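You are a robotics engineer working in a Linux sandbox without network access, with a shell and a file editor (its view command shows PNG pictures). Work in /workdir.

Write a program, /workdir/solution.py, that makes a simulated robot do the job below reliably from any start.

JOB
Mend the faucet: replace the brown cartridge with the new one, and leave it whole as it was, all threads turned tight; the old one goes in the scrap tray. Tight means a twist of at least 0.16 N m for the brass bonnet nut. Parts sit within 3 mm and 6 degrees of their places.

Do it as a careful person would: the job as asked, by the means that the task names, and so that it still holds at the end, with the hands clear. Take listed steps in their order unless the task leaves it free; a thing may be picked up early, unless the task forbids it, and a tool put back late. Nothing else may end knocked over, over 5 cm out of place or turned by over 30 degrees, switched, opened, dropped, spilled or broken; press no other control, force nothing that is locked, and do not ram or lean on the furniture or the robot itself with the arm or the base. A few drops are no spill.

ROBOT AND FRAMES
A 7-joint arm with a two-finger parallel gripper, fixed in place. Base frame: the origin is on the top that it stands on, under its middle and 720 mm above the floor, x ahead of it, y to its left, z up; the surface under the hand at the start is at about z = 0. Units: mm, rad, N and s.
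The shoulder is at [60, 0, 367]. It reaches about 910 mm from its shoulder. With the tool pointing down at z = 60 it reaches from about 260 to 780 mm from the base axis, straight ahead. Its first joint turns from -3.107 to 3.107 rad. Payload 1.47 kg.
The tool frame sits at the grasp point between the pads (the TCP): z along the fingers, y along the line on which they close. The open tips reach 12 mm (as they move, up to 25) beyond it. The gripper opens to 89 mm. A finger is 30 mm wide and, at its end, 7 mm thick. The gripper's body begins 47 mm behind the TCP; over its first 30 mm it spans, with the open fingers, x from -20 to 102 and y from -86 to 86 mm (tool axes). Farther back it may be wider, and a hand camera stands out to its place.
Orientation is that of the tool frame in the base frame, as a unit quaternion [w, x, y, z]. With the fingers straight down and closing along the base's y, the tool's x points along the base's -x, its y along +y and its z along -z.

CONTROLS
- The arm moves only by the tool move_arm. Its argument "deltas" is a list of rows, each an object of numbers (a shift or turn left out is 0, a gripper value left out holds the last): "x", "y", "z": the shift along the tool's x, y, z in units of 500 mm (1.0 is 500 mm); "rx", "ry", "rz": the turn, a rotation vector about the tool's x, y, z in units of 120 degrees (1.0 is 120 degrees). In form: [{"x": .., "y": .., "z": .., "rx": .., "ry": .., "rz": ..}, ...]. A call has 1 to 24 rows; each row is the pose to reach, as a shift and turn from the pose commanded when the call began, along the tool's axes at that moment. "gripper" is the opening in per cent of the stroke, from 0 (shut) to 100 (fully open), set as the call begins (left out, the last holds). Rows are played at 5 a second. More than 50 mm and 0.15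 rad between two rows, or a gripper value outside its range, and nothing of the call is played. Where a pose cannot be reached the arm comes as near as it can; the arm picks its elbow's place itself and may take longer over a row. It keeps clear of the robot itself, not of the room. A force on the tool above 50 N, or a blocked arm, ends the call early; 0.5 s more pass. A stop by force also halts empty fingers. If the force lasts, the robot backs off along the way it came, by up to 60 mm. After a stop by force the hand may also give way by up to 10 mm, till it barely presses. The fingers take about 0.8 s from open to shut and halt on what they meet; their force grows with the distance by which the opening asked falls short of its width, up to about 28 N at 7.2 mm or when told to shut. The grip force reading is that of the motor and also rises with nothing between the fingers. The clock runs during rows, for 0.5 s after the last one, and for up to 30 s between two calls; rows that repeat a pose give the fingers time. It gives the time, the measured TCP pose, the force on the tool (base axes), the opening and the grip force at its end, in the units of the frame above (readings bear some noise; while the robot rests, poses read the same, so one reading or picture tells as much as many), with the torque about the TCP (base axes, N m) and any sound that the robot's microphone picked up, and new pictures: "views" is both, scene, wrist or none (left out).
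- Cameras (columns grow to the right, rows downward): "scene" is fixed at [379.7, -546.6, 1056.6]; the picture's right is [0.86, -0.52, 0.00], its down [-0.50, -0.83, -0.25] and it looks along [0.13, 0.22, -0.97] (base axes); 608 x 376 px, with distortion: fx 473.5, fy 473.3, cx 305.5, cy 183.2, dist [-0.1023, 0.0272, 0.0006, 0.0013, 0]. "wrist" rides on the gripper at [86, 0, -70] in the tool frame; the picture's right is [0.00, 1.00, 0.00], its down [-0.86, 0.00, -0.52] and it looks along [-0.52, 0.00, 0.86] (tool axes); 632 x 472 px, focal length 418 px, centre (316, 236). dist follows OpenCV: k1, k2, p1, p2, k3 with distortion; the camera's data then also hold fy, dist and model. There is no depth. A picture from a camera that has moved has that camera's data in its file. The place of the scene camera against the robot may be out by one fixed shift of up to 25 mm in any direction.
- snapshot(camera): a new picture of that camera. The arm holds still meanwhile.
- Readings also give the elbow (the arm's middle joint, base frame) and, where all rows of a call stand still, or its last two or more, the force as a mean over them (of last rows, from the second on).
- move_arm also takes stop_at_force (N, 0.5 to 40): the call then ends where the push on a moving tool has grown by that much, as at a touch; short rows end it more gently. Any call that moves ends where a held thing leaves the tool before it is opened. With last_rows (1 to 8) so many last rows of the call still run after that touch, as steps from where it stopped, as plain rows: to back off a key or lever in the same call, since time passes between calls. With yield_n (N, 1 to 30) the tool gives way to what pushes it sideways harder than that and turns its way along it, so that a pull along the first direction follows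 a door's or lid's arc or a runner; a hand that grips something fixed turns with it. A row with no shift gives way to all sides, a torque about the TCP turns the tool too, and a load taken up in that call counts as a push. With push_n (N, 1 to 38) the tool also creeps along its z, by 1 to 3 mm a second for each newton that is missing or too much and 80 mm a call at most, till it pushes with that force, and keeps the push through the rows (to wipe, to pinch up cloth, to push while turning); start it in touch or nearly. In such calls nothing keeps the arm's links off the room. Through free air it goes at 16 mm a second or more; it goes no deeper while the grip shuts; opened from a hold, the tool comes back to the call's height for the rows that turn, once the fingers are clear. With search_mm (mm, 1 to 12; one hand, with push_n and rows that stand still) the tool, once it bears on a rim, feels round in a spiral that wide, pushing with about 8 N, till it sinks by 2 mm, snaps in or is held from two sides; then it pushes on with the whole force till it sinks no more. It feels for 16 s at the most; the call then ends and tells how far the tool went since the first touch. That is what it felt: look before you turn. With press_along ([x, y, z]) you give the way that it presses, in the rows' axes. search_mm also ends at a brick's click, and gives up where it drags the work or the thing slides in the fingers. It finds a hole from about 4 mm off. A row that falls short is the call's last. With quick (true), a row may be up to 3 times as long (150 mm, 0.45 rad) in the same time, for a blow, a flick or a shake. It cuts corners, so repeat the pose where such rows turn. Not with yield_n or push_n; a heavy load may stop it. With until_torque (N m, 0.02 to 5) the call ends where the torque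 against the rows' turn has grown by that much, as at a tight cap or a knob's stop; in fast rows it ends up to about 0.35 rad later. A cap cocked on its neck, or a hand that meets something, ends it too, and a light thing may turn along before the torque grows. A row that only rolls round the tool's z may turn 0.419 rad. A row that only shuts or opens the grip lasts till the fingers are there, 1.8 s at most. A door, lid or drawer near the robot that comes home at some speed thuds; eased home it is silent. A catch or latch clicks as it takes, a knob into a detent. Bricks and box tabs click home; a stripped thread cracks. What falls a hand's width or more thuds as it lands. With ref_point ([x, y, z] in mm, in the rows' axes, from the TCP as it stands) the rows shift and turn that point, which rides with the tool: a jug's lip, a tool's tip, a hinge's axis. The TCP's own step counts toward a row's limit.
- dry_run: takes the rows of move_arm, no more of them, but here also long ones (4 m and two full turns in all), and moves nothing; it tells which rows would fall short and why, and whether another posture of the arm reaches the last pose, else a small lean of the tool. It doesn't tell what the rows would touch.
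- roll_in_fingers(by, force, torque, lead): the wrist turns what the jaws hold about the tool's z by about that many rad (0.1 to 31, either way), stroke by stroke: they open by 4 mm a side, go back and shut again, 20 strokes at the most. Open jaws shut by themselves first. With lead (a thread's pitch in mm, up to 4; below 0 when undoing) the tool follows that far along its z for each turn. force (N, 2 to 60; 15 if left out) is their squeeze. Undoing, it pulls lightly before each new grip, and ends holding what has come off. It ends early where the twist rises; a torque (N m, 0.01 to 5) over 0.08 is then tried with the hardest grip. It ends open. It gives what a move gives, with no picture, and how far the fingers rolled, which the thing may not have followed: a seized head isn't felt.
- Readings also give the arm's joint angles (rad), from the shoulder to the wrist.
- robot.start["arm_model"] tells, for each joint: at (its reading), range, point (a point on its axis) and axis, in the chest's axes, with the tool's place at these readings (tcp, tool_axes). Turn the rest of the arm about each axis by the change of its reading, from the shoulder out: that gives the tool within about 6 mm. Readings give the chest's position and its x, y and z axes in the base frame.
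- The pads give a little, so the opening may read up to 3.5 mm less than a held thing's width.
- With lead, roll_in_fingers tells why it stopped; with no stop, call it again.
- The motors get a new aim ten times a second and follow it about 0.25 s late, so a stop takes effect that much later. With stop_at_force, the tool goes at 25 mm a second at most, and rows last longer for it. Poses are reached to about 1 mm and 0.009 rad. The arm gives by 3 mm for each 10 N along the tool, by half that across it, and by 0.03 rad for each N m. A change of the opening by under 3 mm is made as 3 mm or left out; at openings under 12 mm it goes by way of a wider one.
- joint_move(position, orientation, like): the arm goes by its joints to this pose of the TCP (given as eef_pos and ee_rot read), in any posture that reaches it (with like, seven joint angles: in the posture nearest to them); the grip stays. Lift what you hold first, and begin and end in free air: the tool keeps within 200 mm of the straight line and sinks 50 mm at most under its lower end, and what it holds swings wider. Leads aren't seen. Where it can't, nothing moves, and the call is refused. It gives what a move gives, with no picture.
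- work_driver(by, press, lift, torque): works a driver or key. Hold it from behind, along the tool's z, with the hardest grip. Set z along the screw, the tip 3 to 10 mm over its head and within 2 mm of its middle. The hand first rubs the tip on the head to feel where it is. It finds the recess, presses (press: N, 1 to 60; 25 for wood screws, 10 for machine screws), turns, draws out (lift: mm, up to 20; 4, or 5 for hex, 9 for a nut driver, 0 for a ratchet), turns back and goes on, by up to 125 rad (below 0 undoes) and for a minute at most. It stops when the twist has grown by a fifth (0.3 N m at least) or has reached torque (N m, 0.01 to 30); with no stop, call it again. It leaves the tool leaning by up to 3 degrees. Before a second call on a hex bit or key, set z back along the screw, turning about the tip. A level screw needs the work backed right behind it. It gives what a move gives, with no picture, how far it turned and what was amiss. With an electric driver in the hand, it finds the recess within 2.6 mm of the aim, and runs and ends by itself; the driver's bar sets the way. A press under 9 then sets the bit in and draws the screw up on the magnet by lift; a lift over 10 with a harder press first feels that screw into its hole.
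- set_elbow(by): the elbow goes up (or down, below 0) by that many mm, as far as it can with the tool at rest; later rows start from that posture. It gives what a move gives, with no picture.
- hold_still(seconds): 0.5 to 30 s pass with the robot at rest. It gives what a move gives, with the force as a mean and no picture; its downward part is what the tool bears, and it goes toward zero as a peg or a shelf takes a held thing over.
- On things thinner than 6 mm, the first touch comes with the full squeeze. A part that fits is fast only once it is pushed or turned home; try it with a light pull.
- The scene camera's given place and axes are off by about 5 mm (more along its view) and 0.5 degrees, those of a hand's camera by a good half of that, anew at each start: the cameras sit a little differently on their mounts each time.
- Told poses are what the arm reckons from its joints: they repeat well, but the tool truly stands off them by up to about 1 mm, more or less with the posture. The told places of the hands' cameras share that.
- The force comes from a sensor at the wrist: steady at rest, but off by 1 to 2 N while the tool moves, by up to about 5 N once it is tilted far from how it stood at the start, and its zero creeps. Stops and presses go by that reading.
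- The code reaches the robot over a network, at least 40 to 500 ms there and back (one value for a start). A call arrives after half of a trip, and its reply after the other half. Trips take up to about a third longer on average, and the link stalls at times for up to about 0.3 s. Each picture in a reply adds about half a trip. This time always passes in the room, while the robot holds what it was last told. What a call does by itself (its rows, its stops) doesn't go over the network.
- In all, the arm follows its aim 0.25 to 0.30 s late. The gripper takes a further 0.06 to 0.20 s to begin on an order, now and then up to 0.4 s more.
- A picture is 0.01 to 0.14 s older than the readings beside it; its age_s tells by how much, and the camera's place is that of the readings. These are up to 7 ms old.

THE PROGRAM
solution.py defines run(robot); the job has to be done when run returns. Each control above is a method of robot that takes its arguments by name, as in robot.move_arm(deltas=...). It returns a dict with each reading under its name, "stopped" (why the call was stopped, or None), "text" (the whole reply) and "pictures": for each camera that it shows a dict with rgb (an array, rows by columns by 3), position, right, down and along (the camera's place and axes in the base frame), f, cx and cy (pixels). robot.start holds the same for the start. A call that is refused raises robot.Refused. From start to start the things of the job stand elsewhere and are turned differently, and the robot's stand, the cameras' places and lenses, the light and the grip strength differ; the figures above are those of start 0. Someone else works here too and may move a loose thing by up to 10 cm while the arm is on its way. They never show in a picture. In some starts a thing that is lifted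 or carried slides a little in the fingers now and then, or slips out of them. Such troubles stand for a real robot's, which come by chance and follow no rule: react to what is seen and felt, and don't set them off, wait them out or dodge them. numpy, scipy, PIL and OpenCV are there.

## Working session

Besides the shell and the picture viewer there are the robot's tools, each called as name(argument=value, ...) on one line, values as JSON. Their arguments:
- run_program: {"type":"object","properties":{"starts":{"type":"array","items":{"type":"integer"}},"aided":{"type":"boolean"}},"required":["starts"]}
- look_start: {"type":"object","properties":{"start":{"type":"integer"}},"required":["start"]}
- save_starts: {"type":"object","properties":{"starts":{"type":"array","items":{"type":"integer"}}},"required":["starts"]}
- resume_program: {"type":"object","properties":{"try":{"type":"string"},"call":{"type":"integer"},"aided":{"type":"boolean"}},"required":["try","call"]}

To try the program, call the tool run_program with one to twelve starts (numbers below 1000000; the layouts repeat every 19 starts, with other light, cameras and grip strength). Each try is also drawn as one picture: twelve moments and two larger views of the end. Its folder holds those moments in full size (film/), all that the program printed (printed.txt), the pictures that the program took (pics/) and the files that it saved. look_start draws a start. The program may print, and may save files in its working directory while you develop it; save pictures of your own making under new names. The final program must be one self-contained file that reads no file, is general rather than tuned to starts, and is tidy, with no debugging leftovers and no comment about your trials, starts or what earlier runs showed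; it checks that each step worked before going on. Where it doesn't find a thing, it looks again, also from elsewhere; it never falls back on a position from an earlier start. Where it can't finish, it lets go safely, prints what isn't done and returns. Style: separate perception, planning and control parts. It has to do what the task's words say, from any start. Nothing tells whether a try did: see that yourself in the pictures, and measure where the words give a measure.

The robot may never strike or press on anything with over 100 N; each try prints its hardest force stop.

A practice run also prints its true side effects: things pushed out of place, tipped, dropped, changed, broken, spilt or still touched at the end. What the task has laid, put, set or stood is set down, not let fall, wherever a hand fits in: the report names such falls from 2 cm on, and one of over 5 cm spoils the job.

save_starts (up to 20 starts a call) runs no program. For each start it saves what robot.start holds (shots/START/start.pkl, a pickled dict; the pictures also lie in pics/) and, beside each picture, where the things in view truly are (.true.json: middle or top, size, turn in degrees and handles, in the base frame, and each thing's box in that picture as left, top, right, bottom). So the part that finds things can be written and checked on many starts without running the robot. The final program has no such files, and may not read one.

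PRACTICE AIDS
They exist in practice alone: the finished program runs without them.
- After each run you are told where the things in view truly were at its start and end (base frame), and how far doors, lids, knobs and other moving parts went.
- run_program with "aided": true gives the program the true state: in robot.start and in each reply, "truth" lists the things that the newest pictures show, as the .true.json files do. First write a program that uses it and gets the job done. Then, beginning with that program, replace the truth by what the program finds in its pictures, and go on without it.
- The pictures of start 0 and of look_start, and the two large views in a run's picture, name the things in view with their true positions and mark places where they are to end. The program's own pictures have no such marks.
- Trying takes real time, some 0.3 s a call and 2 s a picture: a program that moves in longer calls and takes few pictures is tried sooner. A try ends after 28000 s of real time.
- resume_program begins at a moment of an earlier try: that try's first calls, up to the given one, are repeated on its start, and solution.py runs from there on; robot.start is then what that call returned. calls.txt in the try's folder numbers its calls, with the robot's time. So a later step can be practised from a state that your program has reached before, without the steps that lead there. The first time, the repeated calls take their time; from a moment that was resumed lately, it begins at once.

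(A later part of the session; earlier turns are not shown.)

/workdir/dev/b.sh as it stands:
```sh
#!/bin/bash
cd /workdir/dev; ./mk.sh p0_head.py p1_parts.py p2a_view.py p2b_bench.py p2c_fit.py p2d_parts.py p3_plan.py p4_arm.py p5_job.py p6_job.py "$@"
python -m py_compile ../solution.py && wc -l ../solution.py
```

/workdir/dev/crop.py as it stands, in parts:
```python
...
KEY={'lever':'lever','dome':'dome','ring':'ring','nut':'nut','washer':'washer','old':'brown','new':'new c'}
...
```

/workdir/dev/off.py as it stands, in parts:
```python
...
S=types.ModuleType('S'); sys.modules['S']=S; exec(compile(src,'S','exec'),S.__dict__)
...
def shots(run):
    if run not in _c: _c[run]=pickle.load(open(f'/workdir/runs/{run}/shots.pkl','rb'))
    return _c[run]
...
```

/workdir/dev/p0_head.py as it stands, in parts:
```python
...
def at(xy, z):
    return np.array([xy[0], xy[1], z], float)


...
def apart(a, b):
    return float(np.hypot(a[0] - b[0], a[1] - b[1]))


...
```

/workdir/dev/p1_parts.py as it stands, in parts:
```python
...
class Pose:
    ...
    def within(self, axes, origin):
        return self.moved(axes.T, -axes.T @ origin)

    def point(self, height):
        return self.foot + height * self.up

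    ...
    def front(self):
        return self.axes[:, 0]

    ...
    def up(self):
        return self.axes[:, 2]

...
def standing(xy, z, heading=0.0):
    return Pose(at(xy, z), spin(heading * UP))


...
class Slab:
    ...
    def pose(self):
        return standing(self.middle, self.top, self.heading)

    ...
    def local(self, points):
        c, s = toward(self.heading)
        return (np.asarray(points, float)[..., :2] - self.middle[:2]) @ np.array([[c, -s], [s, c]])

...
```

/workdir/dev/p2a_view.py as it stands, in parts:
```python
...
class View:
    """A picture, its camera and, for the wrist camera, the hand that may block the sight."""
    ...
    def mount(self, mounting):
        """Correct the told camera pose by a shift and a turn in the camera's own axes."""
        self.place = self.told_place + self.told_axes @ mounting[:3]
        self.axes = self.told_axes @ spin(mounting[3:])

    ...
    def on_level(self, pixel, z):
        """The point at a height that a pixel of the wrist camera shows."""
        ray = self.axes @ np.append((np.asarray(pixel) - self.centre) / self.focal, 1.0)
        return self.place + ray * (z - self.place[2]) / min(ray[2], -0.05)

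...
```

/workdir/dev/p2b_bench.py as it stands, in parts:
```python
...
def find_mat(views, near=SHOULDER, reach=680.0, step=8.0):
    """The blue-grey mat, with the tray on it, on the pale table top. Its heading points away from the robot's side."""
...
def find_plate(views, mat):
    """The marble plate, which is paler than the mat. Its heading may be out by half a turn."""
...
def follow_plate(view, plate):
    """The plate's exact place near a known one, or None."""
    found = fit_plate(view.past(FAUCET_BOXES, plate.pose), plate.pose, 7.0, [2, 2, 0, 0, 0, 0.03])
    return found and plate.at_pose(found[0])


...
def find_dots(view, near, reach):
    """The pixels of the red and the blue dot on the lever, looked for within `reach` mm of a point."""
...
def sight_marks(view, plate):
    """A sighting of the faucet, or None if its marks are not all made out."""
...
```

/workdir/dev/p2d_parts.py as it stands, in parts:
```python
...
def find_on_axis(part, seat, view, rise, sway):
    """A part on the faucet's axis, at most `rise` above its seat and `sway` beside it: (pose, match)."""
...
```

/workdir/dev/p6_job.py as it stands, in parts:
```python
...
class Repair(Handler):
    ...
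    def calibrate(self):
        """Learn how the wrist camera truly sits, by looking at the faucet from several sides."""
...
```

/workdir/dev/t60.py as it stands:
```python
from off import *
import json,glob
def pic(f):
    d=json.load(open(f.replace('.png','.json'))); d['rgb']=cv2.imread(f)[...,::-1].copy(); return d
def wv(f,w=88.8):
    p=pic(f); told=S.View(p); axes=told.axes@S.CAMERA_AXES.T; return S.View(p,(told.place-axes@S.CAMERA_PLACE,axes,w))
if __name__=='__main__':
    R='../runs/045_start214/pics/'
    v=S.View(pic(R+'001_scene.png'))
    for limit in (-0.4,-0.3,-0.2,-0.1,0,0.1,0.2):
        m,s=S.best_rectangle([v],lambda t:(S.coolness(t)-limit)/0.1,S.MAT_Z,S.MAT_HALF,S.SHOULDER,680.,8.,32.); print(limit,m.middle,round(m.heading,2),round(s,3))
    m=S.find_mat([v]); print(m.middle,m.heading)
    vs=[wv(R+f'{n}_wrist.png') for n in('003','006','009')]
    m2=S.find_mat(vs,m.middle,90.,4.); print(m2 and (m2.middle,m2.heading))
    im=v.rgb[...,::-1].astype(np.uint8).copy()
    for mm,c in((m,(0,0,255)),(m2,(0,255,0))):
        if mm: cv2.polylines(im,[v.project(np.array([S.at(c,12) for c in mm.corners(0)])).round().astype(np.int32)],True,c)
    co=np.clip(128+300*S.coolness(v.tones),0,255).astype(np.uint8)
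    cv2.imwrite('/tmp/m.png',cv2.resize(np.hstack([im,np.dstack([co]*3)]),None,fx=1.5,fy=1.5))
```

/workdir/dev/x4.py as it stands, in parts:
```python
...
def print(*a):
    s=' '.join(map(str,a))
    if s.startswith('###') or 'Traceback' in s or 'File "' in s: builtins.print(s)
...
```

run_program(starts=[316,317,318,319,320,321,322,324,328,311,312,313])

```text
start 316: the program ran to its end; ended at 652 s after 294 calls; force stops 0; side effects: none; picture: runs/053_start316/film.png
truly, at the start (base frame, mm): faucet body middle [93.0, -480.0, 62.0], turned -43.0 degrees; new cartridge middle [268.0, -786.0, 52.0], turned 70.0 degrees; chrome faucet lever middle [92.0, -481.0, 169.0], turned -43.0 degrees; chrome dome cover middle [112.0, -460.0, 127.0], turned -43.0 degrees; scrap tray top [275.0, -575.0, 16.0], turned -74.0 degrees; leaflet middle [314.0, -343.0, 133.0], turned -45.0 degrees; scrap tray middle [275.0, -575.0, 25.0], turned -74.0 degrees; faucet parts board middle [125.0, -539.0, 6.0], turned -45.0 degrees
truly, at the end (base frame, mm): faucet body middle [93.0, -480.0, 62.0], turned -43.0 degrees; chrome faucet lever middle [91.0, -482.0, 170.0], turned -44.0 degrees; chrome dome cover middle [112.0, -460.0, 127.0], turned -36.0 degrees; brown cartridge middle [272.0, -577.0, 56.0], turned 20.0 degrees; scrap tray top [275.0, -575.0, 16.0], turned -74.0 degrees; scrap tray middle [275.0, -575.0, 25.0], turned -74.0 degrees; leaflet middle [314.0, -343.0, 133.0], turned -45.0 degrees; faucet parts board middle [125.0, -540.0, 6.0], turned -45.0 degrees
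The faucet is mended.

start 317: the program ran to its end; ended at 735 s after 303 calls; force stops 0; side effects: none; picture: runs/053_start317/film.png
truly, at the start (base frame, mm): faucet body middle [426.0, -329.0, 62.0], turned -25.0 degrees; new cartridge middle [768.0, -213.0, 52.0], turned -122.0 degrees; chrome faucet lever middle [425.0, -331.0, 169.0], turned -25.0 degrees; chrome dome cover middle [438.0, -304.0, 127.0], turned -25.0 degrees; scrap tray top [674.0, -364.0, 16.0], turned -64.0 degrees; leaflet middle [488.0, -27.0, 133.0], turned 1.0 degrees; white guest towel middle [384.0, 330.0, 176.0], its own corners [[275.0, 318.0, 60.0], [493.0, 320.0, 59.0], [494.0, 343.0, 88.0], [276.0, 340.0, 88.0]], 11% lying open
truly, at the end (base frame, mm): faucet body middle [426.0, -329.0, 62.0], turned -25.0 degrees; chrome faucet lever middle [425.0, -333.0, 170.0], turned -25.0 degrees; chrome dome cover middle [438.0, -304.0, 127.0], turned -26.0 degrees; brown cartridge middle [663.0, -356.0, 56.0], turned 59.0 degrees; scrap tray top [674.0, -364.0, 16.0], turned -64.0 degrees; scrap tray middle [674.0, -364.0, 25.0], turned -64.0 degrees; faucet parts board middle [451.0, -299.0, 6.0], turned 0.0 degrees; leaflet middle [488.0, -27.0, 133.0], turned 1.0 degrees
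The faucet is mended.

start 318: the program ran to its end; ended at 733 s after 306 calls; force stops 0; side effects: none; picture: runs/053_start318/film.png
truly, at the start (base frame, mm): faucet body middle [58.0, -491.0, 62.0], turned -14.0 degrees; new cartridge middle [392.0, -686.0, 52.0], turned 16.0 degrees; chrome faucet lever middle [57.0, -493.0, 169.0], turned -14.0 degrees; chrome dome cover middle [65.0, -464.0, 127.0], turned -14.0 degrees; scrap tray top [217.0, -627.0, 16.0], turned -1.0 degrees; leaflet middle [319.0, -345.0, 133.0], turned -45.0 degrees; white guest towel middle [505.0, -39.0, 176.0], its own corners [[419.0, 31.0, 60.0], [574.0, -122.0, 59.0], [592.0, -107.0, 88.0], [436.0, 45.0, 88.0]], 11% lying open
truly, at the end (base frame, mm): faucet body middle [58.0, -491.0, 62.0], turned -14.0 degrees; chrome faucet lever middle [58.0, -495.0, 170.0], turned -14.0 degrees; chrome dome cover middle [65.0, -464.0, 127.0], turned -14.0 degrees; brown cartridge middle [219.0, -632.0, 56.0], turned 15.0 degrees; scrap tray top [217.0, -627.0, 16.0], turned -1.0 degrees; scrap tray middle [217.0, -627.0, 25.0], turned -1.0 degrees; faucet parts board middle [111.0, -527.0, 6.0], turned -45.0 degrees; leaflet middle [319.0, -345.0, 133.0], turned -45.0 degrees
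limit ring: the jaws shut to 0 mm, not on it
The faucet is mended.

start 319: the program ran to its end; ended at 689 s after 300 calls; force stops 0; side effects: none; picture: runs/053_start319/film.png
truly, at the start (base frame, mm): faucet body middle [86.0, -542.0, 62.0], turned -23.0 degrees; new cartridge middle [353.0, -694.0, 52.0], turned -42.0 degrees; chrome faucet lever middle [86.0, -544.0, 169.0], turned -23.0 degrees; chrome dome cover middle [97.0, -517.0, 127.0], turned -23.0 degrees; scrap tray top [238.0, -714.0, 16.0], turned 144.0 degrees
truly, at the end (base frame, mm): faucet body middle [86.0, -542.0, 62.0], turned -23.0 degrees; chrome faucet lever middle [85.0, -545.0, 170.0], turned -24.0 degrees; chrome dome cover middle [97.0, -516.0, 127.0], turned -23.0 degrees; brown cartridge middle [238.0, -706.0, 56.0], turned 14.0 degrees; scrap tray top [238.0, -714.0, 16.0], turned 144.0 degrees; scrap tray middle [238.0, -714.0, 25.0], turned 144.0 degrees; faucet parts board middle [128.0, -534.0, 6.0], turned -46.0 degrees; leaflet middle [320.0, -345.0, 133.0], turned -45.0 degrees
The faucet is mended.

start 320: the program ran to its end; ended at 715 s after 293 calls; force stops 0; side effects: none; picture: runs/053_start320/film.png
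truly, at the start (base frame, mm): faucet body middle [-5.0, -503.0, 62.0], turned -61.0 degrees; new cartridge middle [410.0, -648.0, 52.0], turned 14.0 degrees; chrome faucet lever middle [-7.0, -504.0, 169.0], turned -61.0 degrees; chrome dome cover middle [19.0, -490.0, 127.0], turned -61.0 degrees; scrap tray top [219.0, -641.0, 16.0], turned -15.0 degrees; leaflet middle [319.0, -345.0, 133.0], turned -45.0 degrees; white guest towel middle [505.0, -39.0, 176.0], its own corners [[419.0, 31.0, 60.0], [574.0, -122.0, 59.0], [592.0, -107.0, 88.0], [436.0, 45.0, 88.0]], 11% lying open
truly, at the end (base frame, mm): faucet body middle [-5.0, -503.0, 62.0], turned -61.0 degrees; chrome faucet lever middle [-7.0, -505.0, 170.0], turned -61.0 degrees; chrome dome cover middle [19.0, -490.0, 127.0], turned -61.0 degrees; brown cartridge middle [218.0, -644.0, 56.0], turned 14.0 degrees; scrap tray top [219.0, -641.0, 16.0], turned -15.0 degrees; scrap tray middle [219.0, -641.0, 25.0], turned -15.0 degrees; faucet parts board middle [98.0, -528.0, 6.0], turned -42.0 degrees; leaflet middle [319.0, -345.0, 133.0], turned -45.0 degrees
The faucet is mended.

start 321: the program ran to its end; ended at 667 s after 293 calls; force stops 0; side effects: none; picture: runs/053_start321/film.png
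truly, at the start (base frame, mm): faucet body middle [-7.0, -500.0, 62.0], turned -30.0 degrees; new cartridge middle [283.0, -765.0, 52.0], turned -20.0 degrees; chrome faucet lever middle [-8.0, -502.0, 169.0], turned -30.0 degrees; chrome dome cover middle [7.0, -476.0, 127.0], turned -30.0 degrees; scrap tray top [156.0, -677.0, 16.0], turned -107.0 degrees; leaflet middle [300.0, -333.0, 133.0], turned -45.0 degrees; white guest towel middle [505.0, -39.0, 176.0], its own corners [[419.0, 31.0, 60.0], [574.0, -122.0, 59.0], [592.0, -107.0, 88.0], [436.0, 45.0, 88.0]], 11% lying open
truly, at the end (base frame, mm): faucet body middle [-7.0, -500.0, 62.0], turned -30.0 degrees; chrome faucet lever middle [-8.0, -503.0, 170.0], turned -30.0 degrees; chrome dome cover middle [7.0, -476.0, 127.0], turned -29.0 degrees; brown cartridge middle [154.0, -682.0, 56.0], turned 9.0 degrees; scrap tray middle [156.0, -677.0, 25.0], turned -107.0 degrees; faucet parts board middle [108.0, -518.0, 6.0], turned -45.0 degrees; leaflet middle [300.0, -333.0, 133.0], turned -45.0 degrees
The faucet is mended.

start 322: the program ran to its end; ended at 716 s after 336 calls; force stops 0; side effects: none; picture: runs/053_start322/film.png
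truly, at the start (base frame, mm): faucet body middle [330.0, 224.0, 62.0], turned 136.0 degrees; new cartridge middle [246.0, 779.0, 52.0], turned -141.0 degrees; chrome faucet lever middle [331.0, 225.0, 169.0], turned 136.0 degrees; chrome dome cover middle [311.0, 204.0, 127.0], turned 136.0 degrees; scrap tray top [315.0, 568.0, 16.0], turned 77.0 degrees
truly, at the end (base frame, mm): faucet body middle [330.0, 224.0, 62.0], turned 136.0 degrees; chrome faucet lever middle [333.0, 227.0, 170.0], turned 135.0 degrees; chrome dome cover middle [311.0, 204.0, 127.0], turned 136.0 degrees; brown cartridge middle [311.0, 569.0, 56.0], turned 156.0 degrees; scrap tray top [315.0, 568.0, 16.0], turned 77.0 degrees; scrap tray middle [315.0, 568.0, 25.0], turned 77.0 degrees; faucet parts board middle [322.0, 462.0, 6.0], turned 91.0 degrees; leaflet middle [35.0, 510.0, 133.0], turned 90.0 degrees
The faucet is mended.

start 324: the program ran to its end; ended at 716 s after 331 calls; force stops 0; side effects: none; picture: runs/053_start324/film.png
truly, at the start (base frame, mm): faucet body middle [218.0, -298.0, 62.0], turned 12.0 degrees; new cartridge middle [742.0, -166.0, 52.0], turned 132.0 degrees; chrome faucet lever middle [218.0, -300.0, 169.0], turned 12.0 degrees; chrome dome cover middle [212.0, -271.0, 127.0], turned 12.0 degrees; scrap tray top [588.0, -371.0, 16.0], turned 151.0 degrees
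truly, at the end (base frame, mm): faucet body middle [218.0, -299.0, 62.0], turned 12.0 degrees; chrome faucet lever middle [217.0, -303.0, 169.0], turned 11.0 degrees; chrome dome cover middle [212.0, -272.0, 127.0], turned 13.0 degrees; brown cartridge middle [591.0, -374.0, 56.0], turned 54.0 degrees; scrap tray top [588.0, -372.0, 16.0], turned 151.0 degrees; scrap tray middle [588.0, -372.0, 25.0], turned 151.0 degrees; faucet parts board middle [468.0, -294.0, 6.0], turned 1.0 degrees; leaflet middle [470.0, -18.0, 133.0], turned 0.0 degrees
The faucet is mended.

start 328: the program ran to its end; ended at 689 s after 289 calls; force stops 0; side effects: none; picture: runs/053_start328/film.png
truly, at the start (base frame, mm): faucet body middle [18.0, -479.0, 62.0], turned -71.0 degrees; new cartridge middle [299.0, -783.0, 52.0], turned -54.0 degrees; chrome faucet lever middle [16.0, -480.0, 169.0], turned -71.0 degrees; chrome dome cover middle [44.0, -470.0, 127.0], turned -71.0 degrees; scrap tray top [342.0, -673.0, 16.0], turned 14.0 degrees; leaflet middle [319.0, -345.0, 133.0], turned -45.0 degrees; faucet parts board middle [107.0, -547.0, 6.0], turned -43.0 degrees; scrap tray middle [342.0, -673.0, 25.0], turned 14.0 degrees
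truly, at the end (base frame, mm): faucet body middle [18.0, -479.0, 62.0], turned -71.0 degrees; chrome faucet lever middle [15.0, -481.0, 170.0], turned -71.0 degrees; chrome dome cover middle [44.0, -470.0, 127.0], turned -71.0 degrees; brown cartridge middle [340.0, -656.0, 56.0], turned 23.0 degrees; scrap tray top [342.0, -673.0, 16.0], turned 14.0 degrees; scrap tray middle [342.0, -673.0, 25.0], turned 14.0 degrees; leaflet middle [319.0, -345.0, 133.0], turned -45.0 degrees; faucet parts board middle [107.0, -547.0, 6.0], turned -43.0 degrees; small red t-shirt middle [611.0, -757.0, 38.0], its own corners (two of the hem, then the upper outer ends) [[559.0, -815.0, 7.0], [597.0, -767.0, 6.0], [705.0, -791.0, 11.0], [519.0, -759.0, 6.0]], the middle of its top edge [692.0, -707.0, 7.0], 19% lying open
The faucet is mended.

start 311: the program ran to its end; ended at 670 s after 276 calls; force stops 0; side effects: none; picture: runs/053_start311/film.png
truly, at the start (base frame, mm): faucet body middle [66.0, -453.0, 62.0], turned -48.0 degrees; new cartridge middle [374.0, -607.0, 52.0], turned -32.0 degrees; chrome faucet lever middle [65.0, -454.0, 169.0], turned -48.0 degrees; chrome dome cover middle [87.0, -434.0, 127.0], turned -48.0 degrees; scrap tray top [220.0, -603.0, 16.0], turned 93.0 degrees; leaflet middle [295.0, -337.0, 133.0], turned -45.0 degrees; white guest towel middle [470.0, -3.0, 176.0], its own corners [[384.0, 66.0, 60.0], [539.0, -87.0, 59.0], [557.0, -71.0, 88.0], [400.0, 80.0, 88.0]], 11% lying open
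truly, at the end (base frame, mm): faucet body middle [66.0, -453.0, 62.0], turned -48.0 degrees; chrome faucet lever middle [63.0, -456.0, 169.0], turned -48.0 degrees; chrome dome cover middle [87.0, -435.0, 127.0], turned -47.0 degrees; brown cartridge middle [217.0, -606.0, 56.0], turned 14.0 degrees; scrap tray top [220.0, -603.0, 16.0], turned 93.0 degrees; scrap tray middle [220.0, -603.0, 25.0], turned 93.0 degrees; leaflet middle [295.0, -337.0, 133.0], turned -45.0 degrees; faucet parts board middle [90.0, -504.0, 6.0], turned -45.0 degrees
The faucet is mended.

start 312: the program ran to its end; ended at 720 s after 316 calls; force stops 0; side effects: none; picture: runs/053_start312/film.png
truly, at the start (base frame, mm): faucet body middle [15.0, -463.0, 62.0], turned -19.0 degrees; new cartridge middle [384.0, -644.0, 52.0], turned -106.0 degrees; chrome faucet lever middle [14.0, -465.0, 169.0], turned -19.0 degrees; chrome dome cover middle [24.0, -437.0, 127.0], turned -19.0 degrees; scrap tray top [252.0, -601.0, 16.0], turned 14.0 degrees; leaflet middle [312.0, -343.0, 133.0], turned -44.0 degrees; faucet parts board middle [111.0, -539.0, 6.0], turned -43.0 degrees; scrap tray middle [252.0, -601.0, 25.0], turned 14.0 degrees
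truly, at the end (base frame, mm): faucet body middle [15.0, -463.0, 62.0], turned -19.0 degrees; chrome faucet lever middle [14.0, -466.0, 170.0], turned -19.0 degrees; chrome dome cover middle [24.0, -437.0, 127.0], turned -19.0 degrees; brown cartridge middle [253.0, -599.0, 56.0], turned 18.0 degrees; scrap tray top [252.0, -601.0, 16.0], turned 14.0 degrees; scrap tray middle [252.0, -601.0, 25.0], turned 14.0 degrees; leaflet middle [312.0, -343.0, 133.0], turned -44.0 degrees; faucet parts board middle [111.0, -539.0, 6.0], turned -43.0 degrees
new cartridge: it has slid in the fingers
limit ring: the jaws shut to 0 mm, not on it
The faucet is mended.

start 313: the program ran to its end; ended at 714 s after 296 calls; force stops 0; side effects: none; picture: runs/053_start313/film.png
truly, at the start (base frame, mm): faucet body middle [415.0, -348.0, 62.0], turned 41.0 degrees; new cartridge middle [747.0, -340.0, 52.0], turned 135.0 degrees; chrome faucet lever middle [416.0, -349.0, 169.0], turned 40.0 degrees; chrome dome cover middle [397.0, -327.0, 127.0], turned 41.0 degrees; scrap tray top [640.0, -333.0, 16.0], turned 0.0 degrees; faucet parts board middle [470.0, -293.0, 6.0], turned 0.0 degrees; leaflet middle [458.0, -28.0, 133.0], turned 1.0 degrees
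truly, at the end (base frame, mm): faucet body middle [415.0, -348.0, 62.0], turned 41.0 degrees; chrome faucet lever middle [418.0, -351.0, 169.0], turned 41.0 degrees; chrome dome cover middle [397.0, -327.0, 127.0], turned 40.0 degrees; brown cartridge middle [641.0, -337.0, 56.0], turned 37.0 degrees; scrap tray top [640.0, -333.0, 16.0], turned 0.0 degrees; scrap tray middle [640.0, -333.0, 25.0], turned 0.0 degrees; faucet parts board middle [470.0, -293.0, 6.0], turned 0.0 degrees; leaflet middle [458.0, -28.0, 133.0], turned 1.0 degrees
The faucet is mended.
```

View /workdir/runs/053_start324/film.png

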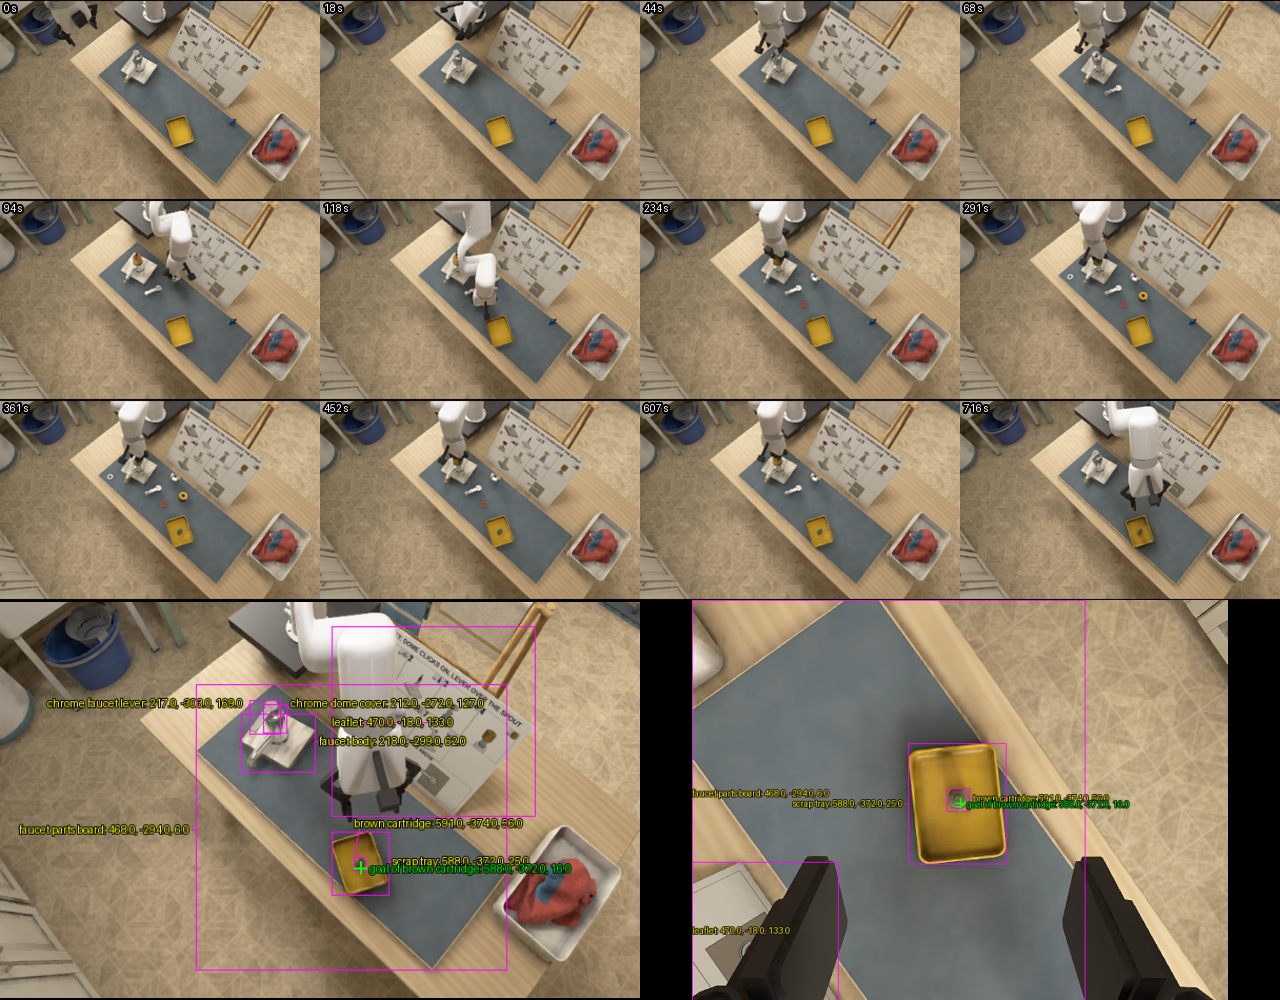

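```bash
cd /workdir/dev; cat t55.py t57.py t58.py; ls ../runs/053_start324 ../runs/053_start324/film; grep -n "LEVER\b" p1_parts.py; sed -n 60,125p p1_parts.py
```

```text
from crop import *
import re
for run in sys.argv[1:]:
    first,last={},{}
    for s in shots(run):
        for t in s.get('truth') or []:
            for k,v in KEY.items():
                if v in t['name'] and 'centre' in t: first.setdefault(k,t); last[k]=t
    q=np.array([eval(m[1]) for m in re.finditer(r' J\[([^\]]*)\]',open(f'/workdir/runs/{run}/log.txt').read())])
    print(run,'|q3| %.2f q6min %.2f'%(np.abs(q[:,2]).max(),q[:,5].min()),' '.join(f"{k}:dy{(last[k]['yaw']-first[k]['yaw']+180)%360-180:.0f}/t{last[k]['tilt']}/d{np.linalg.norm(np.subtract(last[k]['centre'],first[k]['centre'])):.1f}" for k in('lever','dome','ring','nut','washer') if k in first))
from crop import *
for run in sys.argv[1:]:
    st=pickle.load(open(f'/workdir/runs/{run}/states.pkl','rb')); out=[]
    for c in sorted(st):
        if st[c][0] in('install','check_tray') and st[c][1]!='new cartridge':
            s=S.Pose(**st[c][2]['stem']); p=s.point((174-s.foot[2])/s.up[2]); out.append(f"{p[0]:.1f},{p[1]:.1f}")
    print(run,'axis',st[c][2]['axis_on_plate'],'facing %.1f'%st[c][2]['facing'],'stem top before washer,nut,ring,dome,lever:',' | '.join(out[:5]))
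from crop import *
for run in sys.argv[1:]:
    st=pickle.load(open(f'/workdir/runs/{run}/states.pkl','rb')); sh=shots(run); out=[]
    I=[i for i,s in enumerate(sh) if s['tag'].startswith('lever/') and s['tag'].endswith('take_off.visit')][:1]+[i for i,s in enumerate(sh) if s['tag'].startswith('lever/') and s['tag'].endswith('inspect.visit')][-1:]
    for i,c in zip(I,(min(c for c in st if st[c][0]=='lay_aside'),max(st))):
        b,d=bench(run,c); v=view(run,i,mounting(run)); b.plate=S.follow_plate(v,b.plate)
        dots=S.find_dots(v,S.at(b.plate.middle,S.DOTS_Z),15); m=np.mean([v.on_level(p,S.DOTS_Z) for p in dots],axis=0)
        p,sc=S.find_on_axis(S.LEVER,b.seat(S.LEVER),v,0,4); q=p.within(b.plate.pose.axes,b.plate.pose.foot)
        out.append((b.plate.local(m),q.point(11.5)[:2],q.front*57.3))
    print(run,'dots moved',out[1][0]-out[0][0],'hub moved',out[1][1]-out[0][1],'front',out[0][2][1:],out[1][2][1:])
../runs/053_start324:
calls.txt
film
film.png
pics
printed.txt
solution.py

../runs/053_start324/film:
00_0s.png
01_18s.png
02_44s.png
03_68s.png
04_94s.png
05_118s.png
06_234s.png
07_291s.png
08_361s.png
09_452s.png
10_607s.png
11_716s.png
79:        if self is LEVER:
86:LEVER = Part("lever", 23.0, 32.0, 160.0, 32.0, 2.5, 52.0, "plain",
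103:PARTS = (LEVER, DOME, RING, NUT, WASHER, OLD, NEW)
153:    return heading_of(pose.front) if part is LEVER else None
161:    if pose.quarters == 1 and part is LEVER:

@dataclass(frozen=True, eq=False)
class Part:
    """A turned part. Heights count from its foot."""
    name: str
    height: float
    width: float
    seat_z: float       # its foot, when it sits in the faucet
    grip_width: float
    tip_height: float   # where the finger tips go
    opening: float      # the jaws' opening around it
    colour: str
    shape: Shape

    @property
    def boxes(self):
        """Boxes that enclose it, each as a lattice of points."""
        r = self.width / 2
        spans = [((-r, r), (-r, r), (0, self.height))]
        if self is LEVER:
            spans.append(((r, LEVER_LENGTH), (-9, 9), (12, self.height)))
        return np.array([list(itertools.product(*(np.linspace(*ends, 5) for ends in span))) for span in spans])


CARTRIDGE = Shape(tubes=((0, 12.5, 0.4, 35.7), (0, 8, 35.7, 54), (0, 4.2, 54, 78.5)),
                  rims=((12.5, 0.4), (12.5, 8.3), (12.5, 27.5), (12.5, 30.2), (12.5, 35.7), (8, 54), (4.2, 54), (3.6, 79)))
LEVER = Part("lever", 23.0, 32.0, 160.0, 32.0, 2.5, 52.0, "plain",
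             Shape(tubes=((0, 16, 1, 21), (0, 14, 21, 23)),
                   rims=((14, 23), (16, 20.8), (16, 1), (5.3, 0), *((DOT_RADIUS, z, x, y) for x, y, z in DOTS)),
                   lines=(((20, 7.7, 21), (72, 7.7, 21)), ((20, -7.7, 21), (72, -7.7, 21)), ((75, -6, 21), (75, 6, 21))),
                   lit=(((17, 7.7, 16), (73, 7.7, 16)), ((17, 7.7, 21), (73, 7.7, 21)), ((74, 7.7, 17), (74, 7.7, 20)),
                        *crest(16, 0.3), *crest(15.5, 22), *flanks(12.5, 10, 1, 21))))
DOME = Part("dome", 56.5, 50.0, 99.0, 50.0, 24.0, 70.0, "plain",
            Shape(tubes=((23, 25, 0.3, 49), (6.8, 19, 54, 56.5)), rims=((25, 0.3), (24.2, 50.9), (6.8, 56.5)),
                  lit=(*crest(25, 0.3), *crest(21.3, 55), *flanks(20.5, 14.3, 2, 50))))
RING = Part("limit ring", 8.0, 28.0, 140.0, 28.0, 1.2, 44.0, "red",
            Shape(tubes=((8.6, 14, 0.5, 7.7),), rims=((14, 0.5), (13.9, 7.8), (8.5, 0.5), (8.7, 8))))
NUT = Part("bonnet nut", 37.0, 42.0, 103.0, 42.0, 13.0, 60.0, "brass",
           Shape(tubes=((17, 21, 0.8, 36), (8.8, 20, 33, 37)), rims=((21, 0.8), (17, 0), (20.85, 36.1), (8.75, 37))))
WASHER = Part("washer", 5.0, 29.0, 131.0, 29.0, 0.6, 44.0, "plain",
              Shape(tubes=((8.6, 14.5, 0.5, 4.8),), rims=((14.5, 0.5), (14.4, 4.9), (8.55, 0.6), (8.6, 5))))
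OLD = Part("old cartridge", 79.0, 25.0, 95.4, 25.0, 20.0, 44.0, "plain", CARTRIDGE)
NEW = Part("new cartridge", 79.0, 25.0, 95.4, 16.0, 37.0, 40.0, "blue", CARTRIDGE)
PARTS = (LEVER, DOME, RING, NUT, WASHER, OLD, NEW)
PLATE = Shape(lines=oblong(PLATE_HALF, 0.0, 8.0))
MAT = Shape(lines=oblong(MAT_HALF - 5.0, 0.0, 10.0))


@dataclass
class Pose:
    """Where a thing is: the middle of its foot, and its own axes as columns."""
    foot: np.ndarray
    axes: np.ndarray

    def moved(self, axes, origin):
        return Pose(axes @ self.foot + origin, axes @ self.axes)

    def within(self, axes, origin):
        return self.moved(axes.T, -axes.T @ origin)

    def point(self, height):
        return self.foot + height * self.up

    def place(self, local):
        return local @ self.axes.T + self.foot
```

```bash
cd /workdir/dev; cat > t68.py <<'E'
from t60 import *
from multiprocessing import Pool
def measure(run):
    cv2.setNumThreads(1)
    fs=sorted(glob.glob(f'../runs/{run}/pics/*_wrist.png'))[1:]; v0=S.View(pic(f'../runs/{run}/pics/001_scene.png'))
    vs=[wv(f) for f in fs[:3]]; mat=S.find_mat(vs,S.find_mat([v0]).middle,260.,5.); plate=S.find_plate(vs,mat); sights=[]
    for f in fs[3:10]:
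        s=S.sight_marks(wv(f),plate)
        if s and len(sights)<5: sights.append(s); mount,plate,err=S.calibrate(sights,plate); k=fs.index(f)
    def one(f):
        v=wv(f,55.); v.mount(mount)
        if abs(v.hand[0][2]-236)>3 or S.apart(v.hand[0],plate.middle)>5: return None
        pl=S.follow_plate(v,plate)
        dots=pl and S.find_dots(v,S.at(pl.middle,S.DOTS_Z),15)
        if dots is None: return None
        p,sc=S.find_on_axis(S.LEVER,S.standing(pl.middle,160.,pl.heading),v,0,4); q=p.within(pl.pose.axes,pl.pose.foot)
        return pl.local(np.mean([v.on_level(d,S.DOTS_Z) for d in dots],axis=0)),q.point(11.5)[:2],q.front[1:]*57.3,q.up[1]*57.3
    a=next(filter(None,map(one,fs[k+1:k+8]))); b=next(filter(None,map(one,fs[::-1][:8])))
    return f"{run} dots {a[0].round(1)} moved {(b[0]-a[0]).round(1)} hub moved {(b[1]-a[1]).round(1)} front {a[2].round(1)} {b[2].round(1)} roll {b[3]:.1f}"
if __name__=='__main__':
    print('\n'.join(Pool(2).map(measure,[d.split('/')[-1] for a in sys.argv[1:] for d in sorted(glob.glob(f'../runs/{a}*'))])))
E
python t68.py 053; grep -n "DOTS\b\|DOTS_Z\|SOCKET_Z\|STEM_Z\|NECK_Z\|COLLAR_Z" p1_parts.py
```

```text
16:SOCKET_Z = 103.0
17:COLLAR_Z = 111.0
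18:NECK_Z = 149.4
19:STEM_Z = 174.4
22:DOTS_Z = 182.8
24:DOTS = np.array([[4.0, -4.0, 23.0], [4.0, 4.0, 23.0]])   # red and blue, in the lever's frame
88:                   rims=((14, 23), (16, 20.8), (16, 1), (5.3, 0), *((DOT_RADIUS, z, x, y) for x, y, z in DOTS)),Traceback (most recent call last):
  File "/workdir/dev/t68.py", line 21, in <module>
    print('\n'.join(Pool(2).map(measure,[d.split('/')[-1] for a in sys.argv[1:] for d in sorted(glob.glob(f'../runs/{a}*'))])))
          ~~~~~~~~~^^^^^^^^^^^^^^^^^^^^^^^^^^^^^^^^^^^^^^^^^^^^^^^^^^^^^^^^^^^^^^^^^^^^^^^^^^^^^^^^^^^^^^^^^^^^^^^^^^^^^^^^^^^
TypeError: sequence item 7: expected str instance, NoneType found
```

```bash
cd /workdir/dev; sed -i 's/a=next(filter(None,map(one,fs\[k+1:k+8\]))); b=next(filter(None,map(one,fs\[::-1\]\[:8\])))/a=next(filter(None,map(one,fs[k+1:k+16])),None); b=next(filter(None,map(one,fs[::-1][:16])),None)\n    if a is None or b is None: return f"{run} {a} {b}"/' t68.py; python t68.py 053
```

```text
053_start311 dots [ 5.8 -0.1] moved [ 2.6 -0.4] hub moved [ 2.  -0.3] front [ 0.1 -5.1] [ 0.1 -5.1] roll -0.1
053_start312 dots [6.1 0. ] moved [-0.3  0.5] hub moved [0.9 0.3] front [ 0.  -4.6] [ 0.  -1.7] roll 0.1
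053_start313 dots [ 5.5 -0.1] moved [2.3 0.5] hub moved [2.2 0.3] front [ 0.1 -5.1] [ 0.7 -5. ] roll -0.2
053_start316 dots [ 5.7 -0. ] moved [-0.1  0.3] hub moved [0.7 0.5] front [ 0.2 -5.2] [-1.1 -4.1] roll -0.2
053_start317 dots [5.4 0. ] moved [0.8 0.4] hub moved [1.2 0.5] front [ 0.1 -5.4] [ 0.1 -4.3] roll 0.1
053_start318 dots [6.4 0. ] moved [1.  0.8] hub moved [1.4 0.7] front [ 0.6 -5.7] [ 0.4 -4.1] roll 0.6
053_start319 dots [ 7.1 -0.3] moved [1.2 0.1] hub moved [1.3 0.3] front [ 0.2 -5.2] [-0.7 -5.9] roll 0.5
053_start320 None (array([5.51, 0.59]), array([0.42, 0.68]), array([ 0.15, -5.02]), np.float64(-0.3456777421543317))
053_start321 dots [7. 0.] moved [-0.6  0.5] hub moved [0.7 0.4] front [ 0.1 -4.7] [ 0.  -3.6] roll 0.5
053_start322 dots [ 6.  -0.2] moved [1.7 0.1] hub moved [ 1.6 -0. ] front [-0.6 -5.2] [ 0.3 -6. ] roll -0.5
053_start324 dots [5.9 0.2] moved [ 2.1 -1. ] hub moved [ 1.2 -0.9] front [-0.1 -3.3] [-1.  -4.2] roll -0.1
053_start328 dots [ 5.7 -0.1] moved [1.  0.6] hub moved [1.  0.5] front [ 0.1 -5.6] [ 0.1 -5. ] roll -0.2
```

```bash
cd /workdir/dev; ./b.sh w.py
```

```text
2219 ../solution.py
```

run_program(starts=[311,313,322], aided=true)

```text
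start 311: the program ran to its end; ended at 679 s after 283 calls; force stops 0; side effects: none; picture: runs/054_start311/film.png
truly, at the start (base frame, mm): faucet body middle [66.0, -453.0, 62.0], turned -48.0 degrees; new cartridge middle [374.0, -607.0, 52.0], turned -32.0 degrees; chrome faucet lever middle [65.0, -454.0, 169.0], turned -48.0 degrees; chrome dome cover middle [87.0, -434.0, 127.0], turned -48.0 degrees; scrap tray top [220.0, -603.0, 16.0], turned 93.0 degrees; leaflet middle [295.0, -337.0, 133.0], turned -45.0 degrees; white guest towel middle [470.0, -3.0, 176.0], its own corners [[384.0, 66.0, 60.0], [539.0, -87.0, 59.0], [557.0, -71.0, 88.0], [400.0, 80.0, 88.0]], 11% lying open
truly, at the end (base frame, mm): faucet body middle [66.0, -453.0, 62.0], turned -48.0 degrees; chrome faucet lever middle [65.0, -456.0, 169.0], turned -47.0 degrees; chrome dome cover middle [87.0, -435.0, 127.0], turned -47.0 degrees; brown cartridge middle [218.0, -606.0, 56.0], turned 15.0 degrees; scrap tray top [220.0, -603.0, 16.0], turned 93.0 degrees; scrap tray middle [220.0, -603.0, 25.0], turned 93.0 degrees; leaflet middle [295.0, -337.0, 133.0], turned -45.0 degrees; faucet parts board middle [90.0, -504.0, 6.0], turned -45.0 degrees
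The faucet is mended.

start 313: the program ran to its end; ended at 742 s after 302 calls; force stops 0; side effects: none; picture: runs/054_start313/film.png
truly, at the start (base frame, mm): faucet body middle [415.0, -348.0, 62.0], turned 41.0 degrees; new cartridge middle [747.0, -340.0, 52.0], turned 135.0 degrees; chrome faucet lever middle [416.0, -349.0, 169.0], turned 40.0 degrees; chrome dome cover middle [397.0, -327.0, 127.0], turned 41.0 degrees; scrap tray top [640.0, -333.0, 16.0], turned 0.0 degrees; faucet parts board middle [470.0, -293.0, 6.0], turned 0.0 degrees; leaflet middle [458.0, -28.0, 133.0], turned 1.0 degrees
truly, at the end (base frame, mm): faucet body middle [415.0, -348.0, 62.0], turned 41.0 degrees; chrome faucet lever middle [417.0, -351.0, 169.0], turned 40.0 degrees; chrome dome cover middle [397.0, -327.0, 127.0], turned 47.0 degrees; brown cartridge middle [640.0, -336.0, 56.0], turned 37.0 degrees; scrap tray top [640.0, -333.0, 16.0], turned 0.0 degrees; scrap tray middle [640.0, -333.0, 25.0], turned 0.0 degrees; faucet parts board middle [470.0, -293.0, 6.0], turned 0.0 degrees; leaflet middle [458.0, -28.0, 133.0], turned 1.0 degrees
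The faucet is mended.

start 322: the program ran to its end; ended at 646 s after 299 calls; force stops 0; side effects: none; picture: runs/054_start322/film.png
truly, at the start (base frame, mm): faucet body middle [330.0, 224.0, 62.0], turned 136.0 degrees; new cartridge middle [246.0, 779.0, 52.0], turned -141.0 degrees; chrome faucet lever middle [331.0, 225.0, 169.0], turned 136.0 degrees; chrome dome cover middle [311.0, 204.0, 127.0], turned 136.0 degrees; scrap tray top [315.0, 568.0, 16.0], turned 77.0 degrees
truly, at the end (base frame, mm): faucet body middle [330.0, 224.0, 62.0], turned 136.0 degrees; chrome faucet lever middle [333.0, 226.0, 170.0], turned 136.0 degrees; chrome dome cover middle [311.0, 204.0, 127.0], turned 136.0 degrees; brown cartridge middle [314.0, 568.0, 56.0], turned 156.0 degrees; scrap tray top [315.0, 568.0, 16.0], turned 77.0 degrees; scrap tray middle [315.0, 568.0, 25.0], turned 77.0 degrees; faucet parts board middle [322.0, 462.0, 6.0], turned 91.0 degrees; leaflet middle [35.0, 510.0, 133.0], turned 90.0 degrees
The faucet is mended.
```

```bash
cd /workdir/dev; ./b.sh; md5sum ../solution.py old6/solution.py; R="054_start311 054_start313 054_start322"; python t55.py $R; python t57.py $R; python t58.py $R
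```

```text
2137 ../solution.py
b3228b2025cc146ac63a276ef6fce306  ../solution.py
b3228b2025cc146ac63a276ef6fce306  old6/solution.py
054_start311 |q3| 1.19 q6min 0.10 lever:dy1/t5/d2.0 dome:dy1/t0/d1.0 ring:dy0/t0/d2.2 nut:dy28/t0/d0.0 washer:dy1/t0/d1.0
054_start313 |q3| 1.95 q6min 0.04 lever:dy0/t5/d2.2 dome:dy6/t0/d0.0 ring:dy0/t0/d1.4 nut:dy4/t0/d0.0 washer:dy0/t0/d0.0
054_start322 |q3| 1.44 q6min 0.18 lever:dy0/t4/d2.4 dome:dy0/t0/d0.0 ring:dy-1/t0/d1.4 nut:dy-145/t0/d0.0 washer:dy0/t1/d1.0
054_start311 axis [ 0.28 -0.09] facing 0.0 stem top before washer,nut,ring,dome,lever: 0.3,0.7 | 1.1,0.9 | 1.4,0.8 | 0.7,0.8 | 1.4,0.6
054_start313 axis [0.21 0.03] facing 0.0 stem top before washer,nut,ring,dome,lever: 0.1,0.1 | 0.9,0.6 | 0.9,0.7 | 1.5,0.4 | 1.7,0.1
054_start322 axis [ 0.27 -0.15] facing 0.0 stem top before washer,nut,ring,dome,lever: 2.5,0.5 | 2.7,0.2 | 1.8,-0.2 | 1.7,-0.1 | 1.8,-0.1
054_start311 dots moved [1.33 1.07] hub moved [1.07 0.99] front [ 0.14 -4.95] [ 0.38 -5.06]
054_start313 dots moved [ 1.53 -0.23] hub moved [ 1.41 -0.6 ] front [ 0.05 -5.04] [ 0.7  -6.32]
054_start322 dots moved [ 0.61 -0.08] hub moved [ 1.13 -0.02] front [-0.4  -4.61] [-0.27 -3.68]
```

```bash
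cd /workdir/dev; cat > t69.py <<'E'
from crop import *
for run in sys.argv[1:]:
    print(run); last=None
    for s in shots(run):
        T={k:t for t in s.get('truth') or [] for k,v in KEY.items() if v in t['name'] and 'centre' in t}
        if s['tag'].endswith('inspect.visit') or s['tag'].endswith('take_off.visit'):
            print('  ',s['call'],s['tag'][:44].ljust(44),' '.join(f"{k}{[int(c) for c in t['centre']]}t{t['tilt']}".replace(' ','') for k,t in T.items() if t['centre'][2]>100))
E
python t69.py 054_start311 054_start313 054_start322
```

```text
054_start311
   20 lever/lay_aside.take_off.visit               lever[65,-454,169]t5 dome[87,-434,127]t0
   37 dome/lay_aside.take_off.visit                dome[87,-434,127]t0 old[87,-434,135]t0
   54 limit ring/lay_aside.take_off.visit          ring[87,-434,144]t0 nut[87,-434,122]t0 old[87,-434,135]t0
   71 bonnet nut/lay_aside.take_off.visit          nut[87,-434,122]t0 old[87,-434,135]t0
   99 washer/lay_aside.take_off.visit              washer[87,-434,134]t0 old[87,-434,135]t0
   115 old cartridge/scrap.take_off.visit           old[87,-434,135]t0
   169 new cartridge/install.inspect.visit          new[87,-435,135]t0
   177 new cartridge/install.straighten_stem.inspec new[87,-435,135]t0
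   193 washer/install.inspect.visit                 new[87,-435,135]t0 washer[87,-435,134]t0
   211 bonnet nut/install.inspect.visit             new[87,-435,135]t0 washer[87,-435,134]t0 nut[87,-434,122]t0
   227 limit ring/install.inspect.visit             new[87,-435,135]t0 ring[86,-436,144]t0 nut[87,-434,122]t0
   254 dome/install.inspect.visit                   new[87,-435,135]t0 dome[87,-434,127]t0
   277 lever/install.inspect.visit                  new[87,-435,135]t1 lever[65,-456,169]t5 dome[87,-435,127]t0
054_start313
   20 lever/lay_aside.take_off.visit               lever[416,-349,169]t5 dome[397,-327,127]t0
   37 dome/lay_aside.take_off.visit                dome[397,-327,127]t0 old[397,-327,135]t0
   55 limit ring/lay_aside.take_off.visit          ring[397,-327,144]t0 nut[397,-327,122]t0 old[397,-327,135]t0
   71 bonnet nut/lay_aside.take_off.visit          nut[397,-327,122]t0 old[397,-327,135]t0
   99 washer/lay_aside.take_off.visit              washer[397,-327,134]t0 old[397,-327,135]t0
   123 old cartridge/scrap.take_off.visit           old[397,-327,135]t0
   194 new cartridge/install.inspect.visit          new[397,-327,135]t0
   202 new cartridge/install.straighten_stem.inspec new[397,-327,135]t1
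   219 washer/install.inspect.visit                 new[397,-327,135]t0 washer[397,-327,134]t0
   235 bonnet nut/install.inspect.visit             new[397,-327,135]t0 nut[397,-327,122]t0
   250 limit ring/install.inspect.visit             new[397,-327,135]t0 ring[398,-328,144]t0 nut[397,-327,122]t0
   278 dome/install.inspect.visit                   new[397,-328,135]t0 dome[397,-327,127]t0
   296 lever/install.inspect.visit                  new[398,-328,135]t1 lever[417,-351,169]t5 dome[397,-327,127]t0
054_start322
   22 lever/lay_aside.take_off.visit               lever[331,225,169]t5 dome[311,204,127]t0
   39 dome/lay_aside.take_off.visit                dome[311,204,127]t0 old[310,204,135]t0
   58 limit ring/lay_aside.take_off.visit          ring[311,204,144]t0 nut[311,204,122]t0 old[310,204,135]t0
   75 bonnet nut/lay_aside.take_off.visit          nut[311,204,122]t0 old[310,204,135]t0
   102 washer/lay_aside.take_off.visit              washer[311,204,134]t0 old[311,204,135]t0
   118 old cartridge/scrap.take_off.visit           old[311,204,135]t0
   187 new cartridge/install.inspect.visit          new[312,205,135]t2
   195 new cartridge/install.straighten_stem.inspec new[312,205,135]t2
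   203 new cartridge/install.straighten_stem.inspec new[311,205,135]t1
   218 washer/install.inspect.visit                 new[311,205,135]t1 washer[311,205,134]t1
   237 bonnet nut/install.inspect.visit             new[311,205,135]t1 nut[311,204,122]t0
   252 limit ring/install.inspect.visit             new[311,205,135]t1 ring[312,205,144]t0 nut[311,204,122]t0
   279 dome/install.inspect.visit                   new[311,205,135]t1 dome[311,204,127]t0
   293 lever/install.inspect.visit                  new[312,205,135]t1 lever[333,226,170]t4 dome[311,204,127]t0
```

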